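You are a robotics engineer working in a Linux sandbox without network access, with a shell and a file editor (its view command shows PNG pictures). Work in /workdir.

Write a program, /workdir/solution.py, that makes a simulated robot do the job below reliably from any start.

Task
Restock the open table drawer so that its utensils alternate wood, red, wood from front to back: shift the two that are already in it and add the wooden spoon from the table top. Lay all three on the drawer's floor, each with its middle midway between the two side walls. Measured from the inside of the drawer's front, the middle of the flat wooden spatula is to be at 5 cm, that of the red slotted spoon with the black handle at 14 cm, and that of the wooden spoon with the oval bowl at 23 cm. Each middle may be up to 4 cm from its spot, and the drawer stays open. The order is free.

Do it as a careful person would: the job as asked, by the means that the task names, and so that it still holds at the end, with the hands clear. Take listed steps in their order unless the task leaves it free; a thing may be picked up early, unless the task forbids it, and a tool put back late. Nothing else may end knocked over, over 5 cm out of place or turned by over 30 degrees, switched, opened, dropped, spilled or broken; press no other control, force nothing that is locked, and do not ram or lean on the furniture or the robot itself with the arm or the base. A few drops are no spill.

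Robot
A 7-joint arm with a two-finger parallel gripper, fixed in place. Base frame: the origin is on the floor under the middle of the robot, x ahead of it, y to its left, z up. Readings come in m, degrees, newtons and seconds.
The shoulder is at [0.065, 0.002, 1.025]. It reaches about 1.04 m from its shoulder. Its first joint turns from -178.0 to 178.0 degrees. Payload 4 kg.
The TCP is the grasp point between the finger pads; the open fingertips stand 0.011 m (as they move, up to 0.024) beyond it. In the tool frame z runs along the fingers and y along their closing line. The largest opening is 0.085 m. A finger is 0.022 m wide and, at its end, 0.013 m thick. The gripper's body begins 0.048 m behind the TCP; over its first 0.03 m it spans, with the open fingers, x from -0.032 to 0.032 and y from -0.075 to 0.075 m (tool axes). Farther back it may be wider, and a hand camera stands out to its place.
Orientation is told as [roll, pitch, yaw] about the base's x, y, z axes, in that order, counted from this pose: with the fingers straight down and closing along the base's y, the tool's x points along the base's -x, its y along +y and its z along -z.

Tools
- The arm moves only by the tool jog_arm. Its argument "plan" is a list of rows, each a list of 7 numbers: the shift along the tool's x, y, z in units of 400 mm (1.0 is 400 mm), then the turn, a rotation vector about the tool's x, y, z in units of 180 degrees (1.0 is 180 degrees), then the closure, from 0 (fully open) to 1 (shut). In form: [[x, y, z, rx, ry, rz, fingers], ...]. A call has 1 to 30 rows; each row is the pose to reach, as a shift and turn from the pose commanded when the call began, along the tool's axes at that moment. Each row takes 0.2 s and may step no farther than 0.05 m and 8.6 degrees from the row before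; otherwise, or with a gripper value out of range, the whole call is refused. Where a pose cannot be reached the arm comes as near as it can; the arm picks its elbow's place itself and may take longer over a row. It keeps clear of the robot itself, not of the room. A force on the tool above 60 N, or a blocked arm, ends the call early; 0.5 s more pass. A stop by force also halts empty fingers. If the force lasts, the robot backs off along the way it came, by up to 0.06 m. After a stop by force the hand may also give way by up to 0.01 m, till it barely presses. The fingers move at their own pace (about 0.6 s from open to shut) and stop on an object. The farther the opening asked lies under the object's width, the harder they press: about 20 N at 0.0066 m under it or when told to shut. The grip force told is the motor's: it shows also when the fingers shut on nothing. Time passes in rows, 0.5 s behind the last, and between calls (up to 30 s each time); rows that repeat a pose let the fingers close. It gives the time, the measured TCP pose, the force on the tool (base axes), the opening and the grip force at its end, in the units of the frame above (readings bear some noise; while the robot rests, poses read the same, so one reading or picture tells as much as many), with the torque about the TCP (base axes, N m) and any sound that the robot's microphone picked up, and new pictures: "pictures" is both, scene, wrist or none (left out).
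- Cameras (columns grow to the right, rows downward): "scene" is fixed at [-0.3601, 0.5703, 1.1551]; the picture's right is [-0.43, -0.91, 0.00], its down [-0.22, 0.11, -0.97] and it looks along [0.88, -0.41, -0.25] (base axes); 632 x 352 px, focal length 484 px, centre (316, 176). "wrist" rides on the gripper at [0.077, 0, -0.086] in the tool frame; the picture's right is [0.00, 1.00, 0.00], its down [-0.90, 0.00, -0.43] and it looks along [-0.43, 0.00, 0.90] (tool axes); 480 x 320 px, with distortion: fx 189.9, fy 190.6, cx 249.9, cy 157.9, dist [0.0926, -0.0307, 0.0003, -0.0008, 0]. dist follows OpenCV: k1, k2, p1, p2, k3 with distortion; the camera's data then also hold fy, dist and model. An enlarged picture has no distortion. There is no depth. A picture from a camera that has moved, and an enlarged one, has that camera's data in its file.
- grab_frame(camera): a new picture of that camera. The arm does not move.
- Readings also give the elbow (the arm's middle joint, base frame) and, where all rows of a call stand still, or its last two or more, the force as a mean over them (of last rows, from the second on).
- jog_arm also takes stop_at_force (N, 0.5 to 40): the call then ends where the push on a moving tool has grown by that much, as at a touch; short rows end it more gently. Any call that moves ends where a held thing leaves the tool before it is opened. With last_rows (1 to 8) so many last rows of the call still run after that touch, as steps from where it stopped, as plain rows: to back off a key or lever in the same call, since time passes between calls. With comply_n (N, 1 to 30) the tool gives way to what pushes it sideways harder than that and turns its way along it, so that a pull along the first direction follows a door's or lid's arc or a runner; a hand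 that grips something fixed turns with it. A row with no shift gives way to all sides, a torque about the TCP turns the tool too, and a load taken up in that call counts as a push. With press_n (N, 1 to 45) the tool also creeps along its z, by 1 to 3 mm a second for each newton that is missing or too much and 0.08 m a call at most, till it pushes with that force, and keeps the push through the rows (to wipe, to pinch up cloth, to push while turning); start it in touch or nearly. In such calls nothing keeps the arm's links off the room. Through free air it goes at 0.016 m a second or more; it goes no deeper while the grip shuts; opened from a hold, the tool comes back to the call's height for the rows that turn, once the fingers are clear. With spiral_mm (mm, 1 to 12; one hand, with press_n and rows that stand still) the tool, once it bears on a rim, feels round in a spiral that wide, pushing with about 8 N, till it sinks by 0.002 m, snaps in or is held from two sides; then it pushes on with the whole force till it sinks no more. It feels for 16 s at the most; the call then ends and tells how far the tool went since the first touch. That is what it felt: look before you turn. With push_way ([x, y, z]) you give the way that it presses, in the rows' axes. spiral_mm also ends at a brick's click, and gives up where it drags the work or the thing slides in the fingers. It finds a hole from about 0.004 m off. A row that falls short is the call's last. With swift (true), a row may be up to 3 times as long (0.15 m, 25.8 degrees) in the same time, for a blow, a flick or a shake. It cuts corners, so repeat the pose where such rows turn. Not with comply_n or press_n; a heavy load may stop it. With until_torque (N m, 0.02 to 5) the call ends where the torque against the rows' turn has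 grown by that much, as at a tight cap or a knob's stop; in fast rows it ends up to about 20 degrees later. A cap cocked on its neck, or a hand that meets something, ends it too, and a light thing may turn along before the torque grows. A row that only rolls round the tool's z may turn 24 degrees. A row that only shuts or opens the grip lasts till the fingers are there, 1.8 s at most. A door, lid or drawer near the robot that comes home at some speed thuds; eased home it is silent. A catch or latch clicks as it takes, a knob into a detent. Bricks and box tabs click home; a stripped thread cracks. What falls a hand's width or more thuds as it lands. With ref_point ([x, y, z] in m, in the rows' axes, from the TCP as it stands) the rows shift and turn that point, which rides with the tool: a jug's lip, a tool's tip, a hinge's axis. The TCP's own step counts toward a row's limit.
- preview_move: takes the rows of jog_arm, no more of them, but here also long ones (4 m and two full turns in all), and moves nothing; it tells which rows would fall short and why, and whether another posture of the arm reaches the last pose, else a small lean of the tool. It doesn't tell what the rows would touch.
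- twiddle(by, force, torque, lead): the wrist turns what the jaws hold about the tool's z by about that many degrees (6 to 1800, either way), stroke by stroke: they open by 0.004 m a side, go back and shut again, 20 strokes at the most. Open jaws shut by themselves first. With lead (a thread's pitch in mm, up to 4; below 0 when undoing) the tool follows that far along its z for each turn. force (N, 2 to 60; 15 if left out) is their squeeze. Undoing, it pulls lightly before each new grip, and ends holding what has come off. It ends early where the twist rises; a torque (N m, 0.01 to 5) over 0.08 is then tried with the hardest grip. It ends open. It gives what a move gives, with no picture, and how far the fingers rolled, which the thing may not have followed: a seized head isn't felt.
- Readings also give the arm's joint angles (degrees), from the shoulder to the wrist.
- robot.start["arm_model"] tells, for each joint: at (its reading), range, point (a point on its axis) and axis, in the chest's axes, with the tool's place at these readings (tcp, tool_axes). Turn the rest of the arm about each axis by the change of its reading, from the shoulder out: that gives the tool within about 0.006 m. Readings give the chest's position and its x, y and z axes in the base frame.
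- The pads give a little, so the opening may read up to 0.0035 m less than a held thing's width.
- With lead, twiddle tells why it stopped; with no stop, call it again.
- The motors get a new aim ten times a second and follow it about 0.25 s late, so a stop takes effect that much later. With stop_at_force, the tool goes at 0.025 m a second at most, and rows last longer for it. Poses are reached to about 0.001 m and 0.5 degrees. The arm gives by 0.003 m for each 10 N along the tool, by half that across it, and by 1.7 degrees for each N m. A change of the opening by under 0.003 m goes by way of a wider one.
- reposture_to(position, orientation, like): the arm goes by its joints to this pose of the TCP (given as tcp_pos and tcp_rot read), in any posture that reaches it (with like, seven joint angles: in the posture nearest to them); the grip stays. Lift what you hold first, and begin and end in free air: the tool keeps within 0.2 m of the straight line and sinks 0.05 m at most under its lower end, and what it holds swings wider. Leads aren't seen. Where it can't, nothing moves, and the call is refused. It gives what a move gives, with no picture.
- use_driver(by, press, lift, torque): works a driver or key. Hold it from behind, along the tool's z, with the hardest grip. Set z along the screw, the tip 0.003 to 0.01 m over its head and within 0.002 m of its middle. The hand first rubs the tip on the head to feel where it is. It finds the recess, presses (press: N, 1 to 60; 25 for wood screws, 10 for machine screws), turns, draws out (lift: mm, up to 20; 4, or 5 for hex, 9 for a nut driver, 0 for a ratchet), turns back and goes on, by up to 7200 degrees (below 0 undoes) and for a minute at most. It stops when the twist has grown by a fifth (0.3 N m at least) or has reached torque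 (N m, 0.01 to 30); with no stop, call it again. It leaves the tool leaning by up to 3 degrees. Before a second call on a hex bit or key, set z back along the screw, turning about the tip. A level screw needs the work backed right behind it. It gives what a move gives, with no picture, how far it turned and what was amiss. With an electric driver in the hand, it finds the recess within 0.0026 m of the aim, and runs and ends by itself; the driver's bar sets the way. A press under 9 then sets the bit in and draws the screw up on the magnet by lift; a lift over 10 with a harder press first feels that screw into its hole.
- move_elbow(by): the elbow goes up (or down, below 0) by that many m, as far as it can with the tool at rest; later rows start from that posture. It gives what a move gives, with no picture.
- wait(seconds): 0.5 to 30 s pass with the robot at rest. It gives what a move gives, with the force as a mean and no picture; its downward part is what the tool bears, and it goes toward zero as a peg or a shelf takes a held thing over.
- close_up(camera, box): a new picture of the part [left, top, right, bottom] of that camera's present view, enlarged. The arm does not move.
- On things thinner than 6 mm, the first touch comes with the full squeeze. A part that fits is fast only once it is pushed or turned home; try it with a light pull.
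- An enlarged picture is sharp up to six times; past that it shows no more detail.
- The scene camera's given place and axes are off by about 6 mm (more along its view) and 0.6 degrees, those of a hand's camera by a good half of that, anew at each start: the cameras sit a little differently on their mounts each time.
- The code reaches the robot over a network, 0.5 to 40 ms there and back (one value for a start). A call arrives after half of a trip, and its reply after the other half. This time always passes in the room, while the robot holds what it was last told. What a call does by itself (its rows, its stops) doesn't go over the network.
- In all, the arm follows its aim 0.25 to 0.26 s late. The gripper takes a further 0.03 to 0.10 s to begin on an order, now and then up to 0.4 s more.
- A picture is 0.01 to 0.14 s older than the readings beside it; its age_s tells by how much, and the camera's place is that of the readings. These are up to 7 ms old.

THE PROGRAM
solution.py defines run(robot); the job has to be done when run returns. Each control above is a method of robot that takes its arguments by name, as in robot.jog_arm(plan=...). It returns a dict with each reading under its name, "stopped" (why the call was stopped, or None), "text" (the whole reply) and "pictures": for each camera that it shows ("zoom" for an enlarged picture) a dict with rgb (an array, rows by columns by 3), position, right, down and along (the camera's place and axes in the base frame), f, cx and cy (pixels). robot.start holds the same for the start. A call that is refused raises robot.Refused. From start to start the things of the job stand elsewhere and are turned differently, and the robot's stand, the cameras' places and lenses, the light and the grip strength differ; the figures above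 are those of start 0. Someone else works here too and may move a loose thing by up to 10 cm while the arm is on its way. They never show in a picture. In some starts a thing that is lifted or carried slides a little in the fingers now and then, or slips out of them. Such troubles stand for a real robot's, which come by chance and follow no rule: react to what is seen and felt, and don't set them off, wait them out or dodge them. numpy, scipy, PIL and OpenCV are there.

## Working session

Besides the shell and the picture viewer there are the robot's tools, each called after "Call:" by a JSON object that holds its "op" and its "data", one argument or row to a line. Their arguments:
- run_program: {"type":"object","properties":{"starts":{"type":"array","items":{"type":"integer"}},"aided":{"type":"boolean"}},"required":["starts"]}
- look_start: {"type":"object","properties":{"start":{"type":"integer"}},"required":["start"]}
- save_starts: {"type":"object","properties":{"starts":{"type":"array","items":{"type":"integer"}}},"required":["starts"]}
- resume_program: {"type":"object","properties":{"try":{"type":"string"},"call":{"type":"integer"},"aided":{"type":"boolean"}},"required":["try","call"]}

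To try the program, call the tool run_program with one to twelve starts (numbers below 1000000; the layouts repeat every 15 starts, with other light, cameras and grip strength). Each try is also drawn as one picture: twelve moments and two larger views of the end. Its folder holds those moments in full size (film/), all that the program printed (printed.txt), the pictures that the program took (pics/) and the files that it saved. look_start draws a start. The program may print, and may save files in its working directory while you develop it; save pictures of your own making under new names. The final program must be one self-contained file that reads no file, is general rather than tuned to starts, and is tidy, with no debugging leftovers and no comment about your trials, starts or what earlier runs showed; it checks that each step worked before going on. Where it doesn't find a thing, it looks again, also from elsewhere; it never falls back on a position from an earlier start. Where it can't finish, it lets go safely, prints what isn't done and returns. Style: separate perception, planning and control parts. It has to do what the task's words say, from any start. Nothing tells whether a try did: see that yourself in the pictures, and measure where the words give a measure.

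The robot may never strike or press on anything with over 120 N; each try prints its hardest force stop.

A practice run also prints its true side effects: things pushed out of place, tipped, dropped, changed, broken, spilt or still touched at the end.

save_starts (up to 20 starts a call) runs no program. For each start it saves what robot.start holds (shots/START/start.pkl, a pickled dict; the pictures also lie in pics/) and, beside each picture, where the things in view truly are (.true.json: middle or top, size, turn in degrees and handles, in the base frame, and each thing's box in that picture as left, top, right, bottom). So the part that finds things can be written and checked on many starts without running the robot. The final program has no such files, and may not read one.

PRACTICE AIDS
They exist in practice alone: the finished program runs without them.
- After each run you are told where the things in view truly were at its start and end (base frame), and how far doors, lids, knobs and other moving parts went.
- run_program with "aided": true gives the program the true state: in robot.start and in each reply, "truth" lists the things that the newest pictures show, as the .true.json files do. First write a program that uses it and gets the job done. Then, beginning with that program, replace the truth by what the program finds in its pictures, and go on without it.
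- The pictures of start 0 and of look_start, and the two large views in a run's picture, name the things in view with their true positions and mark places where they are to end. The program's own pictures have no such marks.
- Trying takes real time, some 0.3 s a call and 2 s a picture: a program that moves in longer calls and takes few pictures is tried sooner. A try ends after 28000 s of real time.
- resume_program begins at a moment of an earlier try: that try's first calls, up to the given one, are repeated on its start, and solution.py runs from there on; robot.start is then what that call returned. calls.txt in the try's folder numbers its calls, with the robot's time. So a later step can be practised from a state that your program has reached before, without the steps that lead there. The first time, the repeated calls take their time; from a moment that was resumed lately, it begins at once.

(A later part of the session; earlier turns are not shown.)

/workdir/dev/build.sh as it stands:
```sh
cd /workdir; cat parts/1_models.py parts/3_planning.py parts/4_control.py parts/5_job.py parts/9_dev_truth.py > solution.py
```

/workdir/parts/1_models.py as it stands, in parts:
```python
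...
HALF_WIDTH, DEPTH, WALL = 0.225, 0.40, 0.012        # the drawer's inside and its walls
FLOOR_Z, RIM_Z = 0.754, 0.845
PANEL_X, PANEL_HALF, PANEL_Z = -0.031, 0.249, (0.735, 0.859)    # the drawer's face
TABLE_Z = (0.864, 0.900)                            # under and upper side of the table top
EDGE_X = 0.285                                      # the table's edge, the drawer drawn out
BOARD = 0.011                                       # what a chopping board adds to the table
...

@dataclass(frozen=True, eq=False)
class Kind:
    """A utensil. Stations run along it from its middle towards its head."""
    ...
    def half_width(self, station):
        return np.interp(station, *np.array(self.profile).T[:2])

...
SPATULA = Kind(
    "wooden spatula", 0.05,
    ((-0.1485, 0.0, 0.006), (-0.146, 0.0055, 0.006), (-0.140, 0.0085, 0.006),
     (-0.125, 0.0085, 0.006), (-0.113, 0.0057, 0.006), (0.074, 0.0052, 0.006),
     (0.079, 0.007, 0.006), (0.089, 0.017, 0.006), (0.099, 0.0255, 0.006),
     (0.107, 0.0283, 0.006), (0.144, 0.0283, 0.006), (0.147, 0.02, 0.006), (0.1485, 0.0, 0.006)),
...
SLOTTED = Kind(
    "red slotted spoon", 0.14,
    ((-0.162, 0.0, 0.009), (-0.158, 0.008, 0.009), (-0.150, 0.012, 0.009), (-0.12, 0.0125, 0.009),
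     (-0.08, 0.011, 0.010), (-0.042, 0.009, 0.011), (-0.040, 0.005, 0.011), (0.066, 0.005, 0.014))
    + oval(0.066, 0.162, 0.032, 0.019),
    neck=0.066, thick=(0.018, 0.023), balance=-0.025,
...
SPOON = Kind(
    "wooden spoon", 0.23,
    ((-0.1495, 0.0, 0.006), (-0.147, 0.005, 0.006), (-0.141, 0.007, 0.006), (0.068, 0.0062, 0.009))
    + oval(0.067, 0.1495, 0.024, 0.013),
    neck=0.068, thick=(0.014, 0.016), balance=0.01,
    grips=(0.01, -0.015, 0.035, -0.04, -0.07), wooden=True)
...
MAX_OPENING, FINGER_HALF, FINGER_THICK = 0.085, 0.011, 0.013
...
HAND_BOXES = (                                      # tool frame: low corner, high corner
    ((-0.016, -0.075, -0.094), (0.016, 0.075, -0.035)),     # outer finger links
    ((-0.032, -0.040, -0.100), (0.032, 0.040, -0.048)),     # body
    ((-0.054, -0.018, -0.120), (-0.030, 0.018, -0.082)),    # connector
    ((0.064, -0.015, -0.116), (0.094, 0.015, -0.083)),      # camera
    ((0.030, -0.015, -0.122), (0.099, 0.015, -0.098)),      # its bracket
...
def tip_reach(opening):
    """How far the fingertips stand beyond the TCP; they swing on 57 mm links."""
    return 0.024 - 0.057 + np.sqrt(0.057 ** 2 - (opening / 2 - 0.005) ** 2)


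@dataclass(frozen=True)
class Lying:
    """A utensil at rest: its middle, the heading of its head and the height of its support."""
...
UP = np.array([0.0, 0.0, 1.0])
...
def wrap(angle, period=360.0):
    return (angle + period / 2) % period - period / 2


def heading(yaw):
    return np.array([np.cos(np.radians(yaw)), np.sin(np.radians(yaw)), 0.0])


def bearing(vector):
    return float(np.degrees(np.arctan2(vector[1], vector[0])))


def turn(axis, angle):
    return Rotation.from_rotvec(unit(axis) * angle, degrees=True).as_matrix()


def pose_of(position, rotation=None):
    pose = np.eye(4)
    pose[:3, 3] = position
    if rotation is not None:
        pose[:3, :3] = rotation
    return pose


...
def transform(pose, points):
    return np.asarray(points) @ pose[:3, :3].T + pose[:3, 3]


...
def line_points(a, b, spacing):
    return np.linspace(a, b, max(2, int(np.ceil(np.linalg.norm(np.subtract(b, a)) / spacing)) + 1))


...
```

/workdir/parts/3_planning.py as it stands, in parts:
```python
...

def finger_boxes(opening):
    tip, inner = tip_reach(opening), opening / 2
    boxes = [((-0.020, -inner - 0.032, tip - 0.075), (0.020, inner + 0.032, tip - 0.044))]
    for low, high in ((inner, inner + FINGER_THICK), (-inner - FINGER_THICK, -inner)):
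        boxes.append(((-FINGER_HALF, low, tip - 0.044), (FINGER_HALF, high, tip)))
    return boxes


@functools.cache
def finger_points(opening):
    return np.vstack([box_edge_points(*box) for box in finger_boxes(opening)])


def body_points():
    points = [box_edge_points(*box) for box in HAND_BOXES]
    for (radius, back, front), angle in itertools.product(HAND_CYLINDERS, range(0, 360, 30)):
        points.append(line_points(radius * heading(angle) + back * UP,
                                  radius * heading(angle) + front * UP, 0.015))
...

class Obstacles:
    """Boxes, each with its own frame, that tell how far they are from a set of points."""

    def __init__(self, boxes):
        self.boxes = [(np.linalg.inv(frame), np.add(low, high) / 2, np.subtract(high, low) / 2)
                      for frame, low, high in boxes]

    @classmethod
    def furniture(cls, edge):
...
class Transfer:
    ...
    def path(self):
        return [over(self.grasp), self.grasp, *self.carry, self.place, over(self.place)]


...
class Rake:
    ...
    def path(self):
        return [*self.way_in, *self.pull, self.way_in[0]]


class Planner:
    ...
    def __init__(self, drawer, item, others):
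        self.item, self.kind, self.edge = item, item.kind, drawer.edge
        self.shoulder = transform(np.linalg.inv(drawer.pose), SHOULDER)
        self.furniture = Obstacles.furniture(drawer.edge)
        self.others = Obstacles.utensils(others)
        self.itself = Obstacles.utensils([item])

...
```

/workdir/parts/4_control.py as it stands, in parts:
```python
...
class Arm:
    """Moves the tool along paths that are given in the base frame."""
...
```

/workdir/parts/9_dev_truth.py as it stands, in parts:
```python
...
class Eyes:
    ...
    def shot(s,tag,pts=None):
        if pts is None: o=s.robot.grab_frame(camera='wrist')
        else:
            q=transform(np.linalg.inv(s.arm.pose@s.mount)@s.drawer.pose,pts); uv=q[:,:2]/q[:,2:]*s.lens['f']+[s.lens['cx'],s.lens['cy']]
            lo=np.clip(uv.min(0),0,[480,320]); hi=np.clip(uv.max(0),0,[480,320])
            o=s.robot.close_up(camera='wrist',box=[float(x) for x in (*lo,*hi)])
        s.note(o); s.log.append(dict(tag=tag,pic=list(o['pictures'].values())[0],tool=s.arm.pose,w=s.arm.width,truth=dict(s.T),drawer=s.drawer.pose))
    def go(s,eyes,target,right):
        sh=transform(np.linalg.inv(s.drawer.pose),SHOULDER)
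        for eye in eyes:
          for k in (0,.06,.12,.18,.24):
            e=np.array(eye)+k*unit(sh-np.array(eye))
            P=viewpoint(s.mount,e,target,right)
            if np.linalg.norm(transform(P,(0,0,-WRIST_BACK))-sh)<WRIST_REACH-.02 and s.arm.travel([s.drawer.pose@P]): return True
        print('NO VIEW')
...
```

View /workdir/dev/v.png

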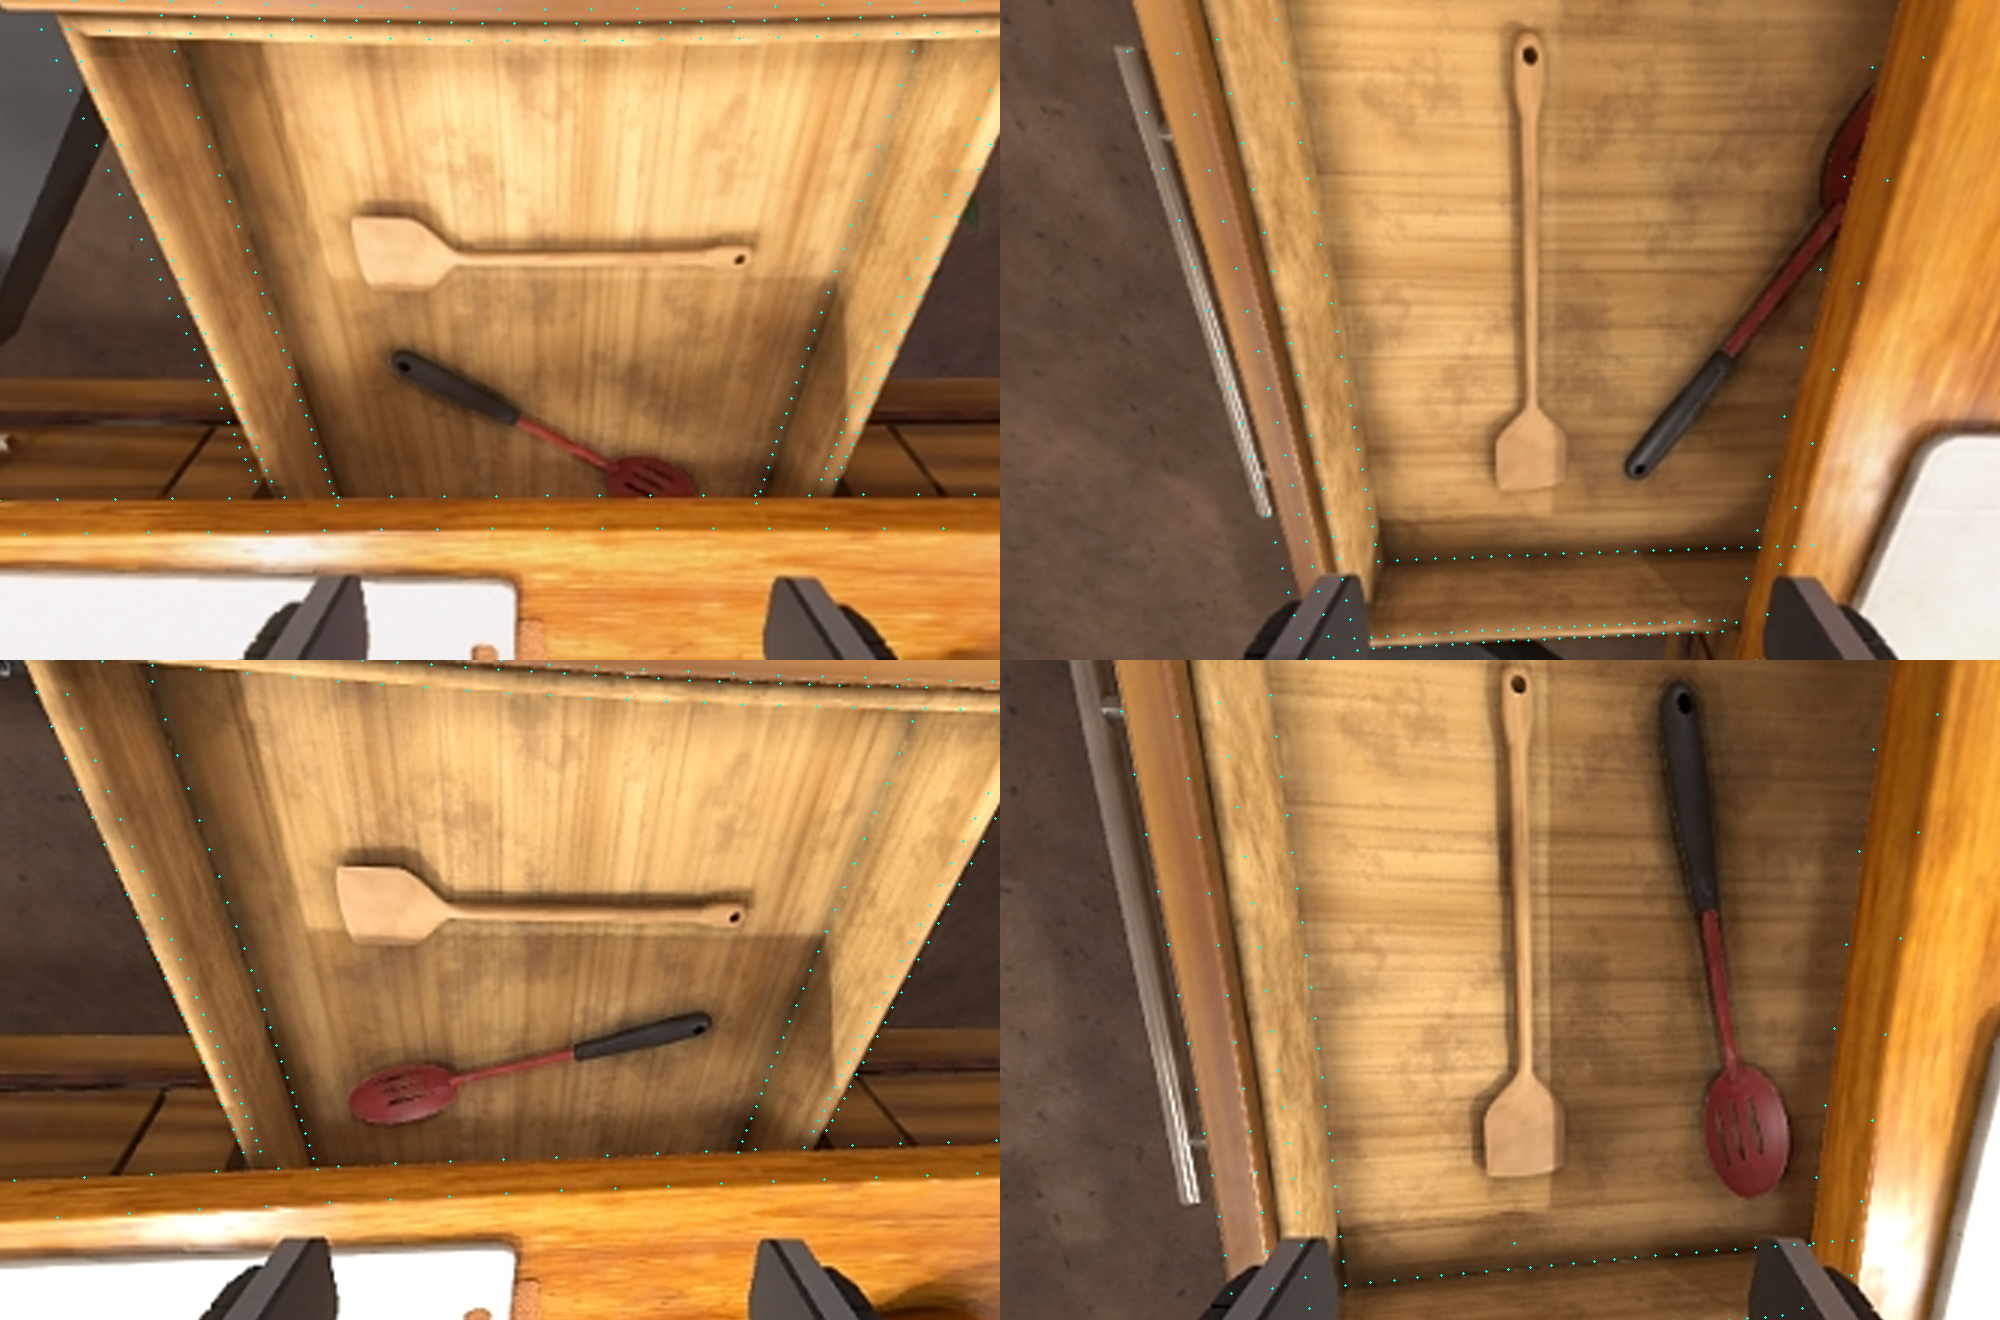

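```bash
cd /workdir && python3 - <<'E'
s=open('parts/3_planning.py').read()
a=s.index('def finger_boxes'); b=s.index('@functools.cache')
s=s[:a]+s[b:]
a=s.index('class Obstacles'); b=s.index('@dataclass\nclass Transfer')
s=s[:a]+s[b:]
s=s.replace('Obstacles.','Boxes.')
open('parts/3_planning.py','w').write(s)
m=open('parts/1_models.py').read()
m=m.replace('''@dataclass(frozen=True)
class Lying:''','''def finger_boxes(opening):
    tip, inner = tip_reach(opening), opening / 2
    boxes = [((-0.020, -inner - 0.032, tip - 0.075), (0.020, inner + 0.032, tip - 0.044))]
    for low, high in ((inner, inner + FINGER_THICK), (-inner - FINGER_THICK, -inner)):
        boxes.append(((-FINGER_HALF, low, tip - 0.044), (FINGER_HALF, high, tip)))
    return boxes


@dataclass(frozen=True)
class Drawer:
    """The drawer's frame in the base frame, and the x of the table's edge over it."""
    pose: np.ndarray
    edge: float


@dataclass(frozen=True)
class Lying:''')
m=m.rstrip('\n')+'''


class Boxes:
    """Solid boxes, each given by its own frame, its low corner and its high corner."""

    def __init__(self, boxes):
        self.boxes = [(np.linalg.inv(frame), np.add(low, high) / 2, np.subtract(high, low) / 2)
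                      for frame, low, high in boxes]

    @classmethod
    def furniture(cls, edge):
        side, back = HALF_WIDTH + WALL, DEPTH + WALL
        boxes = [((edge, -2, TABLE_Z[0]), (2, 2, TABLE_Z[1])),
                 ((-WALL, HALF_WIDTH, FLOOR_Z), (back, side, RIM_Z)),
                 ((-WALL, -side, FLOOR_Z), (back, -HALF_WIDTH, RIM_Z)),
                 ((-WALL, -side, FLOOR_Z), (0, side, RIM_Z)),
                 ((DEPTH, -side, FLOOR_Z), (back, side, RIM_Z)),
                 ((PANEL_X, -PANEL_HALF, PANEL_Z[0]), (-WALL, PANEL_HALF, PANEL_Z[1]))]
        return cls([(np.eye(4), low, high) for low, high in boxes])

    @classmethod
    def utensils(cls, items):
        boxes = []
        for item in items:
            kind = item.kind
            for (a, b), top in zip(((-kind.half_length, kind.neck), (kind.neck, kind.half_length)), kind.thick):
                half = kind.half_width(np.linspace(a, b, 20)).max()
                boxes.append((item.pose, (a, -half, -0.01), (b, half, top)))
        return cls(boxes)

    @classmethod
    def hand(cls, tool, opening):
        return cls([(tool, low, high) for low, high in (*finger_boxes(opening), *HAND_BOXES[:2])])

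    def distance(self, points):
        """The least distance to the points; it is negative if one of them is inside a box."""
        least = np.inf
        for into, middle, half in self.boxes:
            out = np.abs(transform(into, points) - middle) - half
            inside = np.minimum(out.max(axis=1), 0)
            least = min(least, (np.linalg.norm(np.maximum(out, 0), axis=1) + inside).min())
        return least

    def hide(self, points, eye, grown=0.0):
        """Which of the points lie behind a box for an eye, the boxes grown on all sides."""
        hidden = np.zeros(points.shape[:-1], bool)
        for into, middle, half in self.boxes:
            start = transform(into, eye) - middle
            ray = np.moveaxis((points - eye) @ into[:3, :3].T, -1, 0) + 1e-12
            enter, leave = 0.0, 1.0
            for s, r, h in zip(start, ray, half + grown):
                enter = np.maximum(enter, -s / r - h / np.abs(r))
                leave = np.minimum(leave, -s / r + h / np.abs(r))
            hidden |= enter < leave
        return hidden
'''
open('parts/1_models.py','w').write(m)
E
cat > parts/2a_view.py <<'E'


# ======================================================================================
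# Perception: pictures and shape matching
# ======================================================================================

@dataclass(frozen=True)
class View:
    """A picture with the pose of its camera and, for the hand's camera, that of the tool."""
    picture: dict
    camera: np.ndarray
    tool: np.ndarray = None
    opening: float = MAX_OPENING

    @classmethod
    def of(cls, picture, *hand):
        axes = np.column_stack([picture["right"], picture["down"], picture["along"]])
        return cls(picture, pose_of(picture["position"], axes), *hand)

    def seen_from(self, frame, correction=np.eye(4)):
        """The same view in another frame, with the camera corrected in its own axes."""
        into = np.linalg.inv(frame)
        return replace(self, camera=into @ self.camera @ correction,
                       tool=None if self.tool is None else into @ self.tool)

    @property
    def eye(self):
        return self.camera[:3, 3]

    @property
    def size(self):
        return np.array(self.picture["rgb"].shape[1::-1])

    @property
    def colours(self):
        return np.float32(self.picture["rgb"])

    def project(self, points):
        """The (column, row) of each point; points far out of sight come out of the picture."""
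        lens = self.picture
        x, y, z = np.moveaxis((points - self.eye) @ self.camera[:3, :3], -1, 0)
        z = np.maximum(z, np.hypot(x, y) / 1.8 + 1e-6)
        x, y = x / z, y / z
        if lens.get("dist") is not None:
            k1, k2, p1, p2, k3 = lens["dist"]
            r = x * x + y * y
            gain = 1 + k1 * r + k2 * r ** 2 + k3 * r ** 3
            x, y = (x * gain + 2 * p1 * x * y + p2 * (r + 2 * x * x),
                    y * gain + 2 * p2 * x * y + p1 * (r + 2 * y * y))
        return np.stack([lens["cx"] + lens["f"] * x, lens["cy"] + lens.get("fy", lens["f"]) * y], axis=-1)

    def sees(self, points):
        """Which points are in the picture and not behind the hand."""
        pixels = self.project(points)
        seen = ((pixels > 2) & (pixels < self.size - 2)).all(axis=-1)
        seen &= (points - self.eye) @ self.camera[:3, 2] > 0
        if self.tool is not None:
            seen &= ~Boxes.hand(self.tool, self.opening).hide(points, self.eye, 0.005)
        return seen


def sample(image, pixels):
    """An image's values at a two-dimensional array of (column, row) places."""
    return cv2.remap(image, np.float32(pixels - 0.5), None, cv2.INTER_LINEAR, borderMode=cv2.BORDER_REPLICATE)


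def blur(image, sigma):
    return cv2.GaussianBlur(image, (0, 0), sigma)


class Grid:
    """Square cells over a level rectangle."""

    def __init__(self, low, high, cell):
        self.low, self.cell = np.array(low[:2], float), cell
        self.xy = np.stack(np.meshgrid(*(np.arange(a, b, cell) for a, b in zip(low[:2], high)), indexing="ij"), -1)
        self.shape = self.xy.shape[:2]

    def at(self, z):
        return np.dstack([self.xy, np.full(self.shape, z)])


@dataclass
class Cue:
    """What the pictures say for points of a shape: one map for each of a circle of directions."""
    maps: np.ndarray        # directions x grid, between -1 and 1
    points: np.ndarray      # in the shape's own frame
    directions: np.ndarray  # of its outline at those points, or 0 where there is only one map
    weights: np.ndarray

    def placed(self, yaw, cell):
        """The points' offsets in cells, and the maps that belong to them, with the shape turned."""
        count = len(self.maps)
        which = np.rint((self.directions + yaw) / 360 * count).astype(int) % count
        return self.points[:, :2] @ turn(UP, yaw)[:2, :2].T / cell, np.broadcast_to(which, len(self.points))


def best_matches(cues, grid, yaws, count, apart):
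    """The (score, x, y, yaw) at which a shape fits best, no two of them nearly the same."""
    rows, columns = grid.shape
    pad = int(max(np.linalg.norm(cue.points[:, :2], axis=1).max() for cue in cues) / grid.cell) + 2
    padded = [np.pad(np.float32(cue.maps), ((0, 0), (pad, pad), (pad, pad))) for cue in cues]
    peaks = []
    for yaw in yaws:
        score = np.zeros(grid.shape, np.float32)
        for cue, maps in zip(cues, padded):
            offsets, which = cue.placed(yaw, grid.cell)
            for (i, j), k, weight in zip(np.rint(offsets).astype(int) + pad, which, cue.weights):
                score += np.float32(weight) * maps[k, i:i + rows, j:j + columns]
        tops = np.argwhere(score >= cv2.dilate(score, np.ones((7, 7))))
        for i, j in tops[np.argsort(-score[tuple(tops.T)])[:count]]:
            peaks.append((float(score[i, j]), *grid.xy[i, j], yaw))
    best = []
    for peak in sorted(peaks, reverse=True):
        if all(np.hypot(peak[1] - b[1], peak[2] - b[2]) + 0.003 * abs(wrap(peak[3] - b[3])) > apart for b in best):
            best.append(peak)
            if len(best) == count:
                break
    return best
E
cat > parts/2b_drawer.py <<'E'


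# ======================================================================================
# Perception: the drawer
# ======================================================================================

def woodiness(colours):
    """1 where a colour is that of wood, -1 where it is grey or the floor's dull brown."""
    red, green, blue = np.moveaxis(blur(colours, 1.5), -1, 0)
    return np.clip(((green - blue) / (red + 8) - 0.17) / 0.05, -1, 1)


def line_maps(view, points, count=36):
    """How well the picture shows a line at each point of a grid, for each direction."""
    shades = blur(np.log(view.colours + 12), 1.0)
    down, right = np.gradient(shades, axis=(0, 1))
    tensor = np.dstack([(a * b).mean(axis=2) for a, b in ((right, right), (right, down), (down, down))])
    pixels = view.project(points)
    uu, uv, vv = np.moveaxis(sample(blur(tensor, 2.0), pixels), -1, 0)
    step_x, step_y = np.gradient(pixels, axis=(0, 1))
    seen, maps = view.sees(points), []
    for angle in np.arange(count // 2) * 2 * np.pi / count:
        u, v = np.moveaxis(np.cos(angle) * step_x + np.sin(angle) * step_y, -1, 0)
        along = (uu * u * u + 2 * uv * u * v + vv * v * v) / (u * u + v * v + 1e-12)
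        maps.append(seen * np.maximum((uu + vv - 12 * along) / (uu + vv + 0.04 ** 2), 0))
    return np.float32(maps + maps)


def drawer_candidates(views, low, high, count=4):
    """Places in a rectangle of the base frame where the views suggest an open drawer."""
    grid = Grid(np.subtract(low, 0.45), np.add(high, 0.45), 0.01)
    side = HALF_WIDTH + WALL / 2

    def lines(z, weight, *ends):
        points = [line_points(a, b, 0.025) for a, b in ends]
        directions = np.concatenate([[bearing(p[-1] - p[0])] * len(p) for p in points])
        maps = np.mean([line_maps(view, grid.at(z)) for view in views], axis=0)
        return Cue(maps, np.vstack(points), directions, np.full(len(directions), weight / len(directions)))

    def wood(z, weight, *ends):
        points, plane = np.vstack([line_points(a, b, 0.05) for a, b in ends]), grid.at(z)
        maps = np.mean([view.sees(plane) * sample(woodiness(view.colours), view.project(plane))
                        for view in views], axis=0)
        return Cue(maps[None], points, 0, np.full(len(points), weight / len(points)))

    def sides(y):
        return [((0, s * y), (EDGE_X - 0.04, s * y)) for s in (-1, 1)]

    def across(x, half=PANEL_HALF):
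        return (x, -half), (x, half)

    cues = [lines(RIM_Z, 1.0, *sides(side)),
            lines(PANEL_Z[1], 0.7, across((PANEL_X - WALL) / 2)),
            lines(TABLE_Z[1], 0.4, across(EDGE_X, 0.4)),
            lines(TABLE_Z[0], 0.4, across(EDGE_X, 0.4)),
            wood(RIM_Z, 0.5, *sides(side - 0.03), across(0.01, side - 0.03)),
            wood(TABLE_Z[1], 0.3, across(EDGE_X + 0.02, 0.4)),
            wood(RIM_Z, -0.5, *sides(side + 0.04), across(PANEL_X - 0.04))]
    return best_matches(cues, grid, range(0, 360, 3), count, 0.1)
E
cat > dev/lib.py <<'E'
import pickle,glob,json,time,sys,os
for _p in ['1_models','2a_view','2b_drawer','2c_utensils','3_planning']:
    if os.path.exists(f'parts/{_p}.py'): exec(compile(open(f'parts/{_p}.py').read(),_p,'exec'))
def tool_of(r): return pose_of(r['tcp_pos'],Rotation.from_euler('xyz',r['tcp_rot'],degrees=True).as_matrix()@np.diag([-1.,1,-1]))
def true_drawer(t):
    yaw=t['yaw']+90
    return pose_of(np.array([*t['top'][:2],0])-.2*heading(yaw),turn(UP,yaw))
def starts():
    for n in sorted(int(p.split('/')[1]) for p in glob.glob('shots/*')):
        S=pickle.load(open(f'shots/{n}/start.pkl','rb'))
        T={t['name']:t for f in glob.glob(f'shots/{n}/pics/*.true.json') for t in json.load(open(f))['things']}
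        if 'spoon drawer' not in T: print(n,'no truth'); continue
        yield n,[View.of(S['pictures']['scene']),View.of(S['pictures']['wrist'],tool_of(S),S['grip_width'])],true_drawer(T['spoon drawer'])
def logs(pat='runs/00[4-7]*/log.pkl'):
    for r in sorted(glob.glob(pat)):
        yield r.split('/')[1],pickle.load(open(r,'rb'))
def view_of(e): return View.of(e['pic']) if e['tag']=='start_scene' else View.of(e['pic'],e['tool'],e['w'])
TN={'wooden spatula':SPATULA,'slotted spoon':SLOTTED,'wooden spoon':SPOON}
def true_items(e):
    out={}
    for n,k in TN.items():
        if n in e['truth']:
            t=e['truth'][n]; c=transform(np.linalg.inv(e['drawer']),t['centre'])
            out[k]=Lying(k,c[0],c[1],wrap(t['yaw']-bearing(e['drawer'][:3,0])),FLOOR_Z if c[2]<.85 else TABLE_Z[1]+BOARD)
    return out
E
cat > dev/c1.py <<'E'
from lib import *
for n,V,D in starts():
    t=time.time()
    c=drawer_candidates(V,(-.7,-.7),(.7,.7))
    print(n,'%.1fs'%(time.time()-t),D[:2,3].round(2),' | '.join('%.2f d%.3f a%.0f'%(s,np.hypot(x-D[0,3],y-D[1,3]),wrap(a-bearing(D[:3,0]))) for s,x,y,a in c),flush=True)
E
python3 dev/c1.py
```

```text
0 2.1s [0.3  0.21] 1.30 d0.024 a3 | 1.07 d0.280 a81 | 1.03 d0.183 a-3 | 0.89 d0.248 a99
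1 1.9s [0.49 0.33] 1.22 d0.005 a0 | 0.92 d0.175 a0 | 0.85 d0.294 a99 | 0.78 d0.445 a174
2 2.0s [0.35 0.4 ] 1.56 d0.009 a0 | 1.21 d0.341 a-180 | 1.01 d0.296 a90 | 0.91 d0.207 a-177
3 2.0s [0.26 0.54] 1.05 d0.014 a-3 | 0.93 d0.125 a3 | 0.75 d0.250 a87 | 0.69 d0.238 a-90
4 2.0s [ 0.68 -0.11] 1.11 d0.751 a0 | 1.11 d0.014 a0 | 0.99 d0.617 a0 | 0.98 d0.916 a177
5 2.0s [0.16 0.54] 1.09 d0.455 a0 | 1.05 d0.009 a3 | 1.04 d0.305 a0 | 1.00 d0.719 a177
6 1.7s [0.06 0.58] 1.21 d0.020 a-3 | 0.96 d0.136 a0 | 0.89 d0.235 a0 | 0.81 d0.235 a-3
7 1.7s [0.46 0.37] 1.69 d0.002 a0 | 1.01 d0.132 a-3 | 1.00 d0.555 a0 | 0.99 d0.310 a96
8 1.7s [0.49 0.4 ] 1.23 d0.016 a0 | 0.87 d0.265 a-93 | 0.84 d0.106 a0 | 0.83 d0.225 a3
9 1.8s [0.26 0.44] 1.53 d0.018 a0 | 1.18 d0.196 a0 | 1.12 d0.306 a90 | 0.95 d0.277 a-180
10 1.8s [0.36 0.24] 1.25 d0.006 a3 | 1.01 d0.266 a-87 | 0.97 d0.263 a93 | 0.86 d0.167 a87
11 1.8s [0.49 0.33] 1.38 d0.014 a0 | 0.96 d0.203 a0 | 0.90 d0.313 a90 | 0.85 d0.172 a-3
12 1.9s [0.26 0.44] 1.69 d0.014 a0 | 1.08 d0.247 a-180 | 1.02 d0.242 a93 | 0.99 d0.357 a-177
13 2.0s [0.31 0.38] 1.70 d0.014 a3 | 1.24 d0.267 a-180 | 1.05 d0.284 a87 | 0.96 d0.096 a0
14 2.0s [0.01 0.58] 1.12 d0.026 a0 | 0.99 d0.817 a0 | 0.93 d0.115 a0 | 0.89 d0.959 a-177
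30 2.2s [0.3  0.21] 1.53 d0.013 a0 | 0.96 d0.260 a-87 | 0.94 d0.288 a-180 | 0.90 d0.328 a90
31 2.0s [0.49 0.33] 1.52 d0.007 a3 | 1.01 d0.294 a96 | 0.74 d0.551 a-180 | 0.72 d1.003 a0
32 2.3s [0.35 0.4 ] 1.32 d0.016 a0 | 0.90 d0.268 a84 | 0.89 d0.161 a0 | 0.84 d0.137 a0
33 2.9s [0.26 0.54] 1.19 d0.006 a0 | 1.05 d0.334 a90 | 0.91 d0.125 a0 | 0.86 d0.327 a-180
34 2.9s [ 0.68 -0.11] 1.26 d0.017 a-3 | 0.99 d0.310 a90 | 0.87 d0.175 a0 | 0.82 d0.126 a-3
35 2.2s [0.16 0.54] 1.92 d0.009 a0 | 1.14 d0.125 a0 | 1.11 d0.306 a90 | 1.01 d0.185 a0
36 2.2s [0.06 0.58] 1.64 d0.006 a0 | 1.19 d0.105 a0 | 1.09 d0.327 a-180 | 1.05 d0.299 a93
37 2.2s [0.46 0.37] 1.66 d0.011 a0 | 1.11 d0.136 a0 | 1.01 d0.190 a0 | 0.90 d0.300 a87
38 2.4s [0.49 0.4 ] 1.14 d0.026 a0 | 0.99 d0.305 a84 | 0.91 d0.466 a171 | 0.85 d0.850 a-3
39 2.8s [0.26 0.44] 1.52 d0.024 a0 | 1.12 d0.177 a0 | 1.09 d0.307 a-180 | 1.07 d0.285 a87
40 2.5s [0.36 0.24] 1.88 d0.014 a0 | 1.22 d0.299 a87 | 1.20 d0.307 a177 | 0.90 d0.127 a-3
41 2.3s [0.49 0.33] 1.05 d0.007 a0 | 0.97 d0.344 a90 | 0.94 d0.119 a-3 | 0.93 d0.288 a0
42 2.0s [0.26 0.44] 1.43 d0.020 a0 | 1.07 d0.225 a-3 | 1.06 d0.086 a-3 | 1.06 d0.719 a177
43 2.4s [0.31 0.38] 1.17 d0.006 a0 | 0.99 d0.216 a0 | 0.97 d0.680 a-177 | 0.91 d0.343 a90
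44 2.1s [0.01 0.58] 1.79 d0.015 a3 | 1.21 d0.247 a-180 | 1.18 d0.257 a90 | 1.06 d0.243 a-90
45 2.5s [0.3  0.21] 1.38 d0.021 a3 | 1.14 d0.318 a93 | 1.03 d0.135 a3 | 0.96 d0.337 a-180
46 2.3s [0.49 0.33] 0.98 d0.047 a0 | 0.94 d0.260 a0 | 0.90 d0.789 a-3 | 0.85 d0.661 a0
47 2.4s [0.35 0.4 ] 1.28 d0.006 a0 | 0.99 d0.255 a93 | 0.96 d0.125 a0 | 0.79 d0.347 a84
48 2.7s [0.26 0.54] 1.54 d0.006 a0 | 1.10 d0.135 a0 | 1.10 d0.313 a90 | 1.06 d0.455 a0
49 2.7s [ 0.68 -0.11] 1.52 d0.006 a0 | 1.09 d0.298 a90 | 1.02 d0.205 a0 | 1.00 d0.105 a0
```

```bash
cd /workdir && cat > dev/c2.py <<'E'
import lib
from lib import *
rec={}
orig=lib.best_matches
def bm(cues,grid,yaws,count,apart):
    c=orig(cues,grid,yaws,8,apart); rec['f']=[]
    for s,x,y,a in c:
        f=[]
        for cue in cues:
            o,w=cue.placed(a,grid.cell); ij=np.rint(o+(np.array([x,y])-grid.low)/grid.cell).astype(int)
            ok=(ij>=0).all(1)&(ij<grid.shape).all(1); ij=np.clip(ij,0,np.array(grid.shape)-1)
            f.append((cue.maps[w,ij[:,0],ij[:,1]]*ok).mean())
        rec['f'].append(f)
    return c
lib.best_matches=bm
out=[]
def allst():
    yield from starts()
    for r,L in logs(): yield r,[view_of(L[0]),view_of(L[1])],L[0]['drawer']
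for n,V,D in allst():
    c=drawer_candidates(V,(-.7,-.7),(.7,.7))
    ok=[np.hypot(x-D[0,3],y-D[1,3])<.05 and abs(wrap(a-bearing(D[:3,0])))<7 for s,x,y,a in c]
    out.append((n,np.array(ok),np.array(rec['f'])))
    if not ok[0] or c[0][0]-c[1][0]<.13:
        print(n)
        for o,f,cc in zip(ok[:3],rec['f'],c): print('  ',o,np.round(f,2),np.round(cc,2))
pickle.dump(out,open('dev/coarse.pkl','wb'))
from scipy.optimize import minimize
def loss(w):
    return sum(np.log(np.exp(f@w*8).sum())-np.log(np.exp(f[ok]@w*8).sum()) for n,ok,f in out if ok.any())+ .5*np.sum(w**2)
r=minimize(loss,[1,.7,.4,.4,.5,.3,-.5]); print(r.x.round(2),r.fun)
print(np.sort([ (f@r.x)[ok].max()-(f@r.x)[~ok].max() for n,ok,f in out if ok.any()]).round(2), sum(not ok.any() for n,ok,f in out))
E
python3 dev/c2.py
```

```text
3
   True [ 0.09  0.38  0.06  0.02  0.67  0.5  -0.37] [1.05e+00 2.50e-01 5.30e-01 3.57e+02]
   False [ 0.1   0.31  0.13  0.1   0.6   0.36 -0.21] [0.93 0.26 0.41 3.  ]
   False [ 0.3   0.07  0.    0.07  0.29  0.18 -0.36] [ 0.75  0.39  0.32 87.  ]
4
   False [0.18 0.43 0.22 0.11 0.63 0.66 0.1 ] [  1.11   0.    -0.42 270.  ]
   True [0.32 0.32 0.43 0.11 0.45 0.48 0.02] [ 1.11e+00  6.90e-01 -1.00e-01  2.70e+02]
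   False [0.   0.56 0.25 0.12 0.72 0.54 0.24] [ 9.9e-01  1.5e-01 -4.2e-01  2.7e+02]
5
   False [0.22 0.01 0.46 0.52 0.44 0.74 0.1 ] [1.09 0.18 0.08 0.  ]
   True [0.31 0.22 0.36 0.21 0.59 0.48 0.17] [1.05 0.17 0.53 3.  ]
   False [0.13 0.11 0.43 0.44 0.4  0.65 0.04] [1.04 0.18 0.23 0.  ]
14
   True [0.19 0.25 0.12 0.04 0.52 0.65 0.09] [1.12 0.02 0.61 0.  ]
   False [ 0.21  0.37  0.11  0.13  0.32  0.49 -0.19] [ 0.99  0.37 -0.15  0.  ]
   False [ 0.13  0.17  0.19  0.08  0.17  0.68 -0.02] [0.93 0.02 0.47 0.  ]
41
   True [0.3  0.28 0.44 0.23 0.65 0.59 0.44] [  1.05   0.5    0.33 315.  ]
   False [0.47 0.08 0.03 0.01 0.63 0.42 0.04] [ 9.7e-01  4.7e-01 -1.0e-02  4.5e+01]
   False [0.01 0.26 0.52 0.31 0.51 0.74 0.12] [9.40e-01 4.20e-01 2.40e-01 3.12e+02]
46
   True [ 0.08  0.07  0.39  0.19  0.71  0.6  -0.17] [9.80e-01 4.60e-01 3.00e-01 3.15e+02]
   False [ 0.24  0.01  0.45  0.25  0.3   0.74 -0.1 ] [9.40e-01 3.10e-01 1.50e-01 3.15e+02]
   False [0.2  0.26 0.12 0.05 0.57 0.65 0.05] [ 9.00e-01  2.30e-01 -4.10e-01  3.12e+02]
007_start16
   True [0.28 0.26 0.05 0.08 0.68 0.62 0.12] [  0.99   0.52   0.33 312.  ]
   False [ 0.15  0.61  0.03  0.    0.79 -0.13 -0.03] [  0.97   0.44  -0.16 132.  ]
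   False [ 0.44  0.11  0.19  0.14  0.51  0.03 -0.07] [9.60e-01 4.40e-01 1.20e-01 2.22e+02]
[ 1.47  0.72  1.54 -0.34  1.45  0.72 -0.4 ] 7.4332332710375155
[0.09 0.17 0.18 0.2  0.23 0.27 0.28 0.28 0.32 0.35 0.35 0.4  0.4  0.42
 0.43 0.47 0.48 0.54 0.55 0.55 0.57 0.57 0.58 0.58 0.58 0.66 0.67 0.67
 0.75 0.76 0.76 0.77 0.8  0.81 0.81 0.83 0.85 0.87 0.88 0.89 0.91 0.93
 0.93 0.96 0.98 0.98 1.01 1.05 1.07 1.17 1.2 ] 0
```

```bash
cd /workdir && python3 - <<'E'
s=open('parts/2b_drawer.py').read()
a=s.index('    cues = [lines'); b=s.index('    return best_matches')
s=s[:a]+'''    cues = [lines(RIM_Z, 1.5, *sides(side)),
            lines(PANEL_Z[1], 0.8, across((PANEL_X - WALL) / 2)),
            lines(TABLE_Z[1], 1.3, across(EDGE_X, 0.4)),
            wood(RIM_Z, 1.5, *sides(side - 0.03), across(0.01, side - 0.03)),
            wood(TABLE_Z[1], 0.7, across(EDGE_X + 0.02, 0.4)),
            wood(RIM_Z, -0.5, *sides(side + 0.04), across(PANEL_X - 0.04))]
'''+s[b:]
open('parts/2b_drawer.py','w').write(s)
E
cat > dev/c3.py <<'E'
from lib import *
# mean profiles across each edge, each run stacked
side=.237
E={'sideR':((.15,-side,RIM_Z),(0,-1,0),.1),'sideL':((.15,side,RIM_Z),(0,1,0),.1),'panel':((PANEL_X,-.03,PANEL_Z[1]),(-1,0,0),.08),'frontin':((0,-.03,RIM_Z),(1,0,0),.08),
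 'tlow':((.285,-.05,.864),(-1,0,0),.1),'ttop':((.285,-.05,.9),(-1,0,0),.1),'flR':((.15,-.225,FLOOR_Z),(0,1,0),.1),'flL':((.15,.225,FLOOR_Z),(0,-1,0),.1),'flF':((0,-.05,FLOOR_Z),(1,0,0),.1)}
rows=[]
for tag in('front','side'):
  row=[]
  for name,(c,n,h) in E.items():
    col=[]
    for r,L in logs():
        e=[e for e in L if e['tag']==tag][0]; v=view_of(e).seen_from(e['drawer'])
        n=np.array(n,float); d=np.cross(UP,n)
        P=np.array(c)+np.linspace(-h,h,40)[:,None,None]*d+np.arange(-.025,.0251,.00025)[None,:,None]*n
        im=sample(v.colours,v.project(P)).mean(0)*v.sees(P).all(0)[:,None]
        col.append(np.repeat(im[None],24,0))
    im=np.uint8(np.vstack(col)).copy(); im[::3,100]=(0,255,255); im[:,:2]=255; cv2.putText(im,name,(5,15),0,.5,(0,255,0),1); row.append(im)
  rows.append(np.hstack(row))
cv2.imwrite('dev/v.png',np.vstack(rows)[...,::-1])
E
python3 dev/c3.py
```

```text
(no output)
```

View /workdir/dev/v.png

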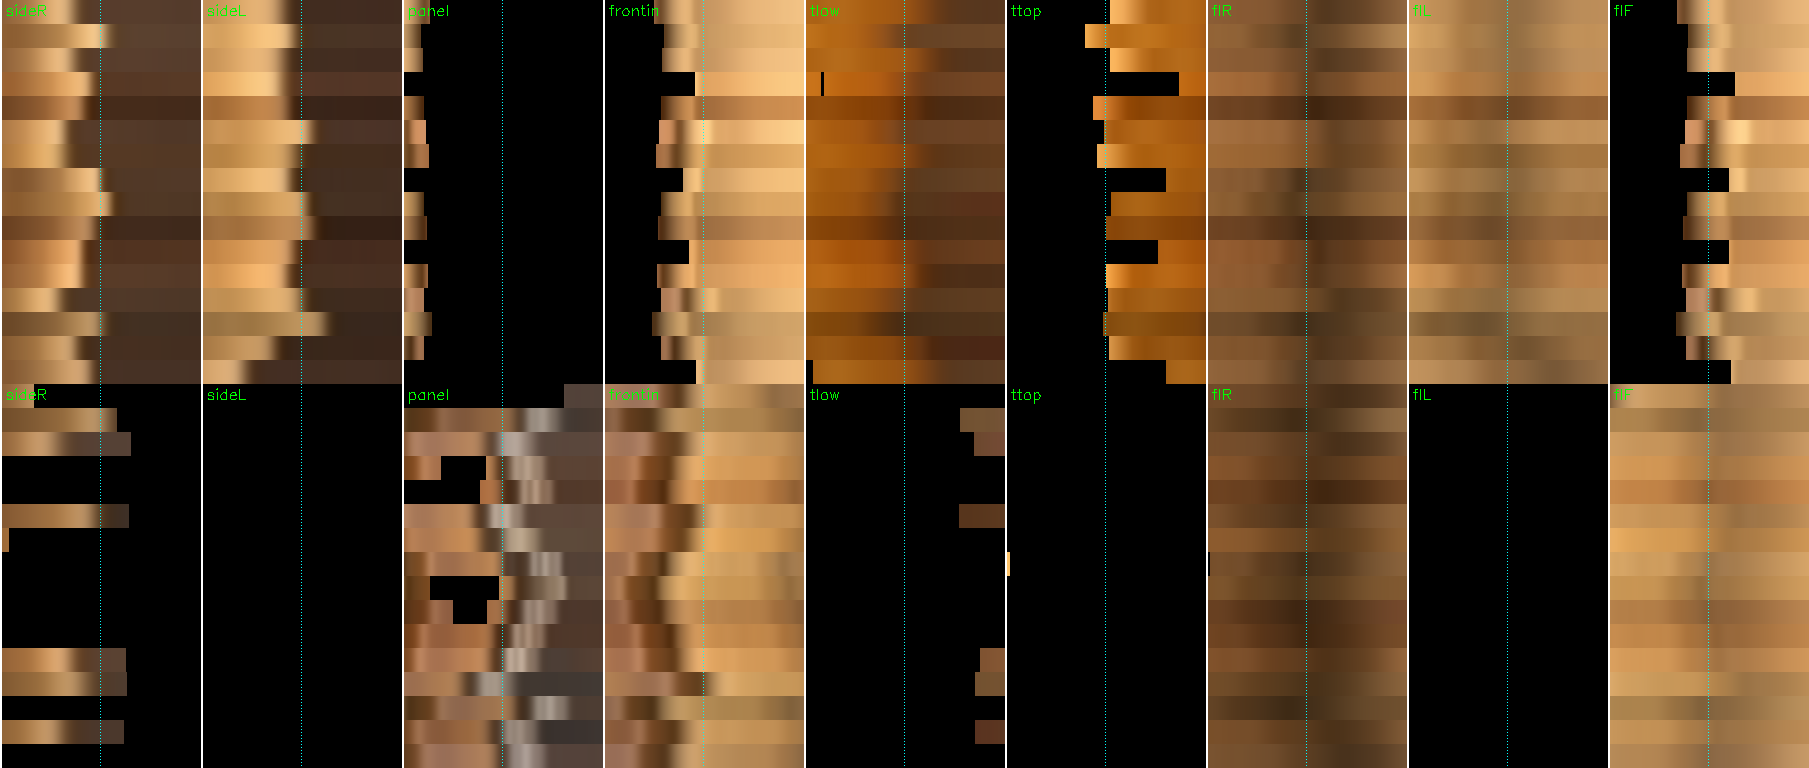

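```bash
cd /workdir && cat > dev/collect.py <<'E'

def run(robot):
    arm=Arm(robot); eyes=Eyes(arm); keep=[]
    globals()['print']=lambda *a: keep.append(' '.join(map(str,a)))
    fl=[(x,y,FLOOR_Z) for x in (-.01,.39) for y in (-.235,.235)]
    out=[]
    for tag,eye,tg,right in [('V1',(-.02,0,1.22),(.14,0,FLOOR_Z),(0,-1,0)),('V3',(.12,0,1.25),(.12,.08,FLOOR_Z),(1,0,0)),('V2',(.10,0,1.25),(.12,0,FLOOR_Z),(0,1,0)),
                             ('T',(.22,-.15,1.25),(.47,-.15,.9),(0,-1,0))]:
        t=arm.reading['time_s']
        if eyes.go([eye],tg,right):
            eyes.shot(tag)
            if tag=='V1': eyes.shot('V1z',fl)
            if tag=='T': eyes.shot('Tz',[(x,y,.9) for x in (.3,.7) for y in (-.5,.2)])
            out.append('%s %.0fs %s'%(tag,arm.reading['time_s']-t,np.round(transform(np.linalg.inv(eyes.drawer.pose)@arm.pose,eyes.mount[:3,3]),2)))
        else: out.append(tag+' none')
    builtins.print(' | '.join(out))
    open('dbg.txt','w').write('\n'.join(keep))
    pickle.dump(eyes.log,open('log.pkl','wb'))
E
cat parts/1_models.py parts/3_planning.py parts/4_control.py parts/5_job.py parts/9_dev_truth.py dev/collect.py | python3 -c "
import sys
s=sys.stdin.read().replace('@dataclass\nclass Drawer:\n    pose: np.ndarray\n    edge: float\n','')
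open('solution.py','w').write(s)"; python3 -c "import solution"
```

```text
(no output)
```

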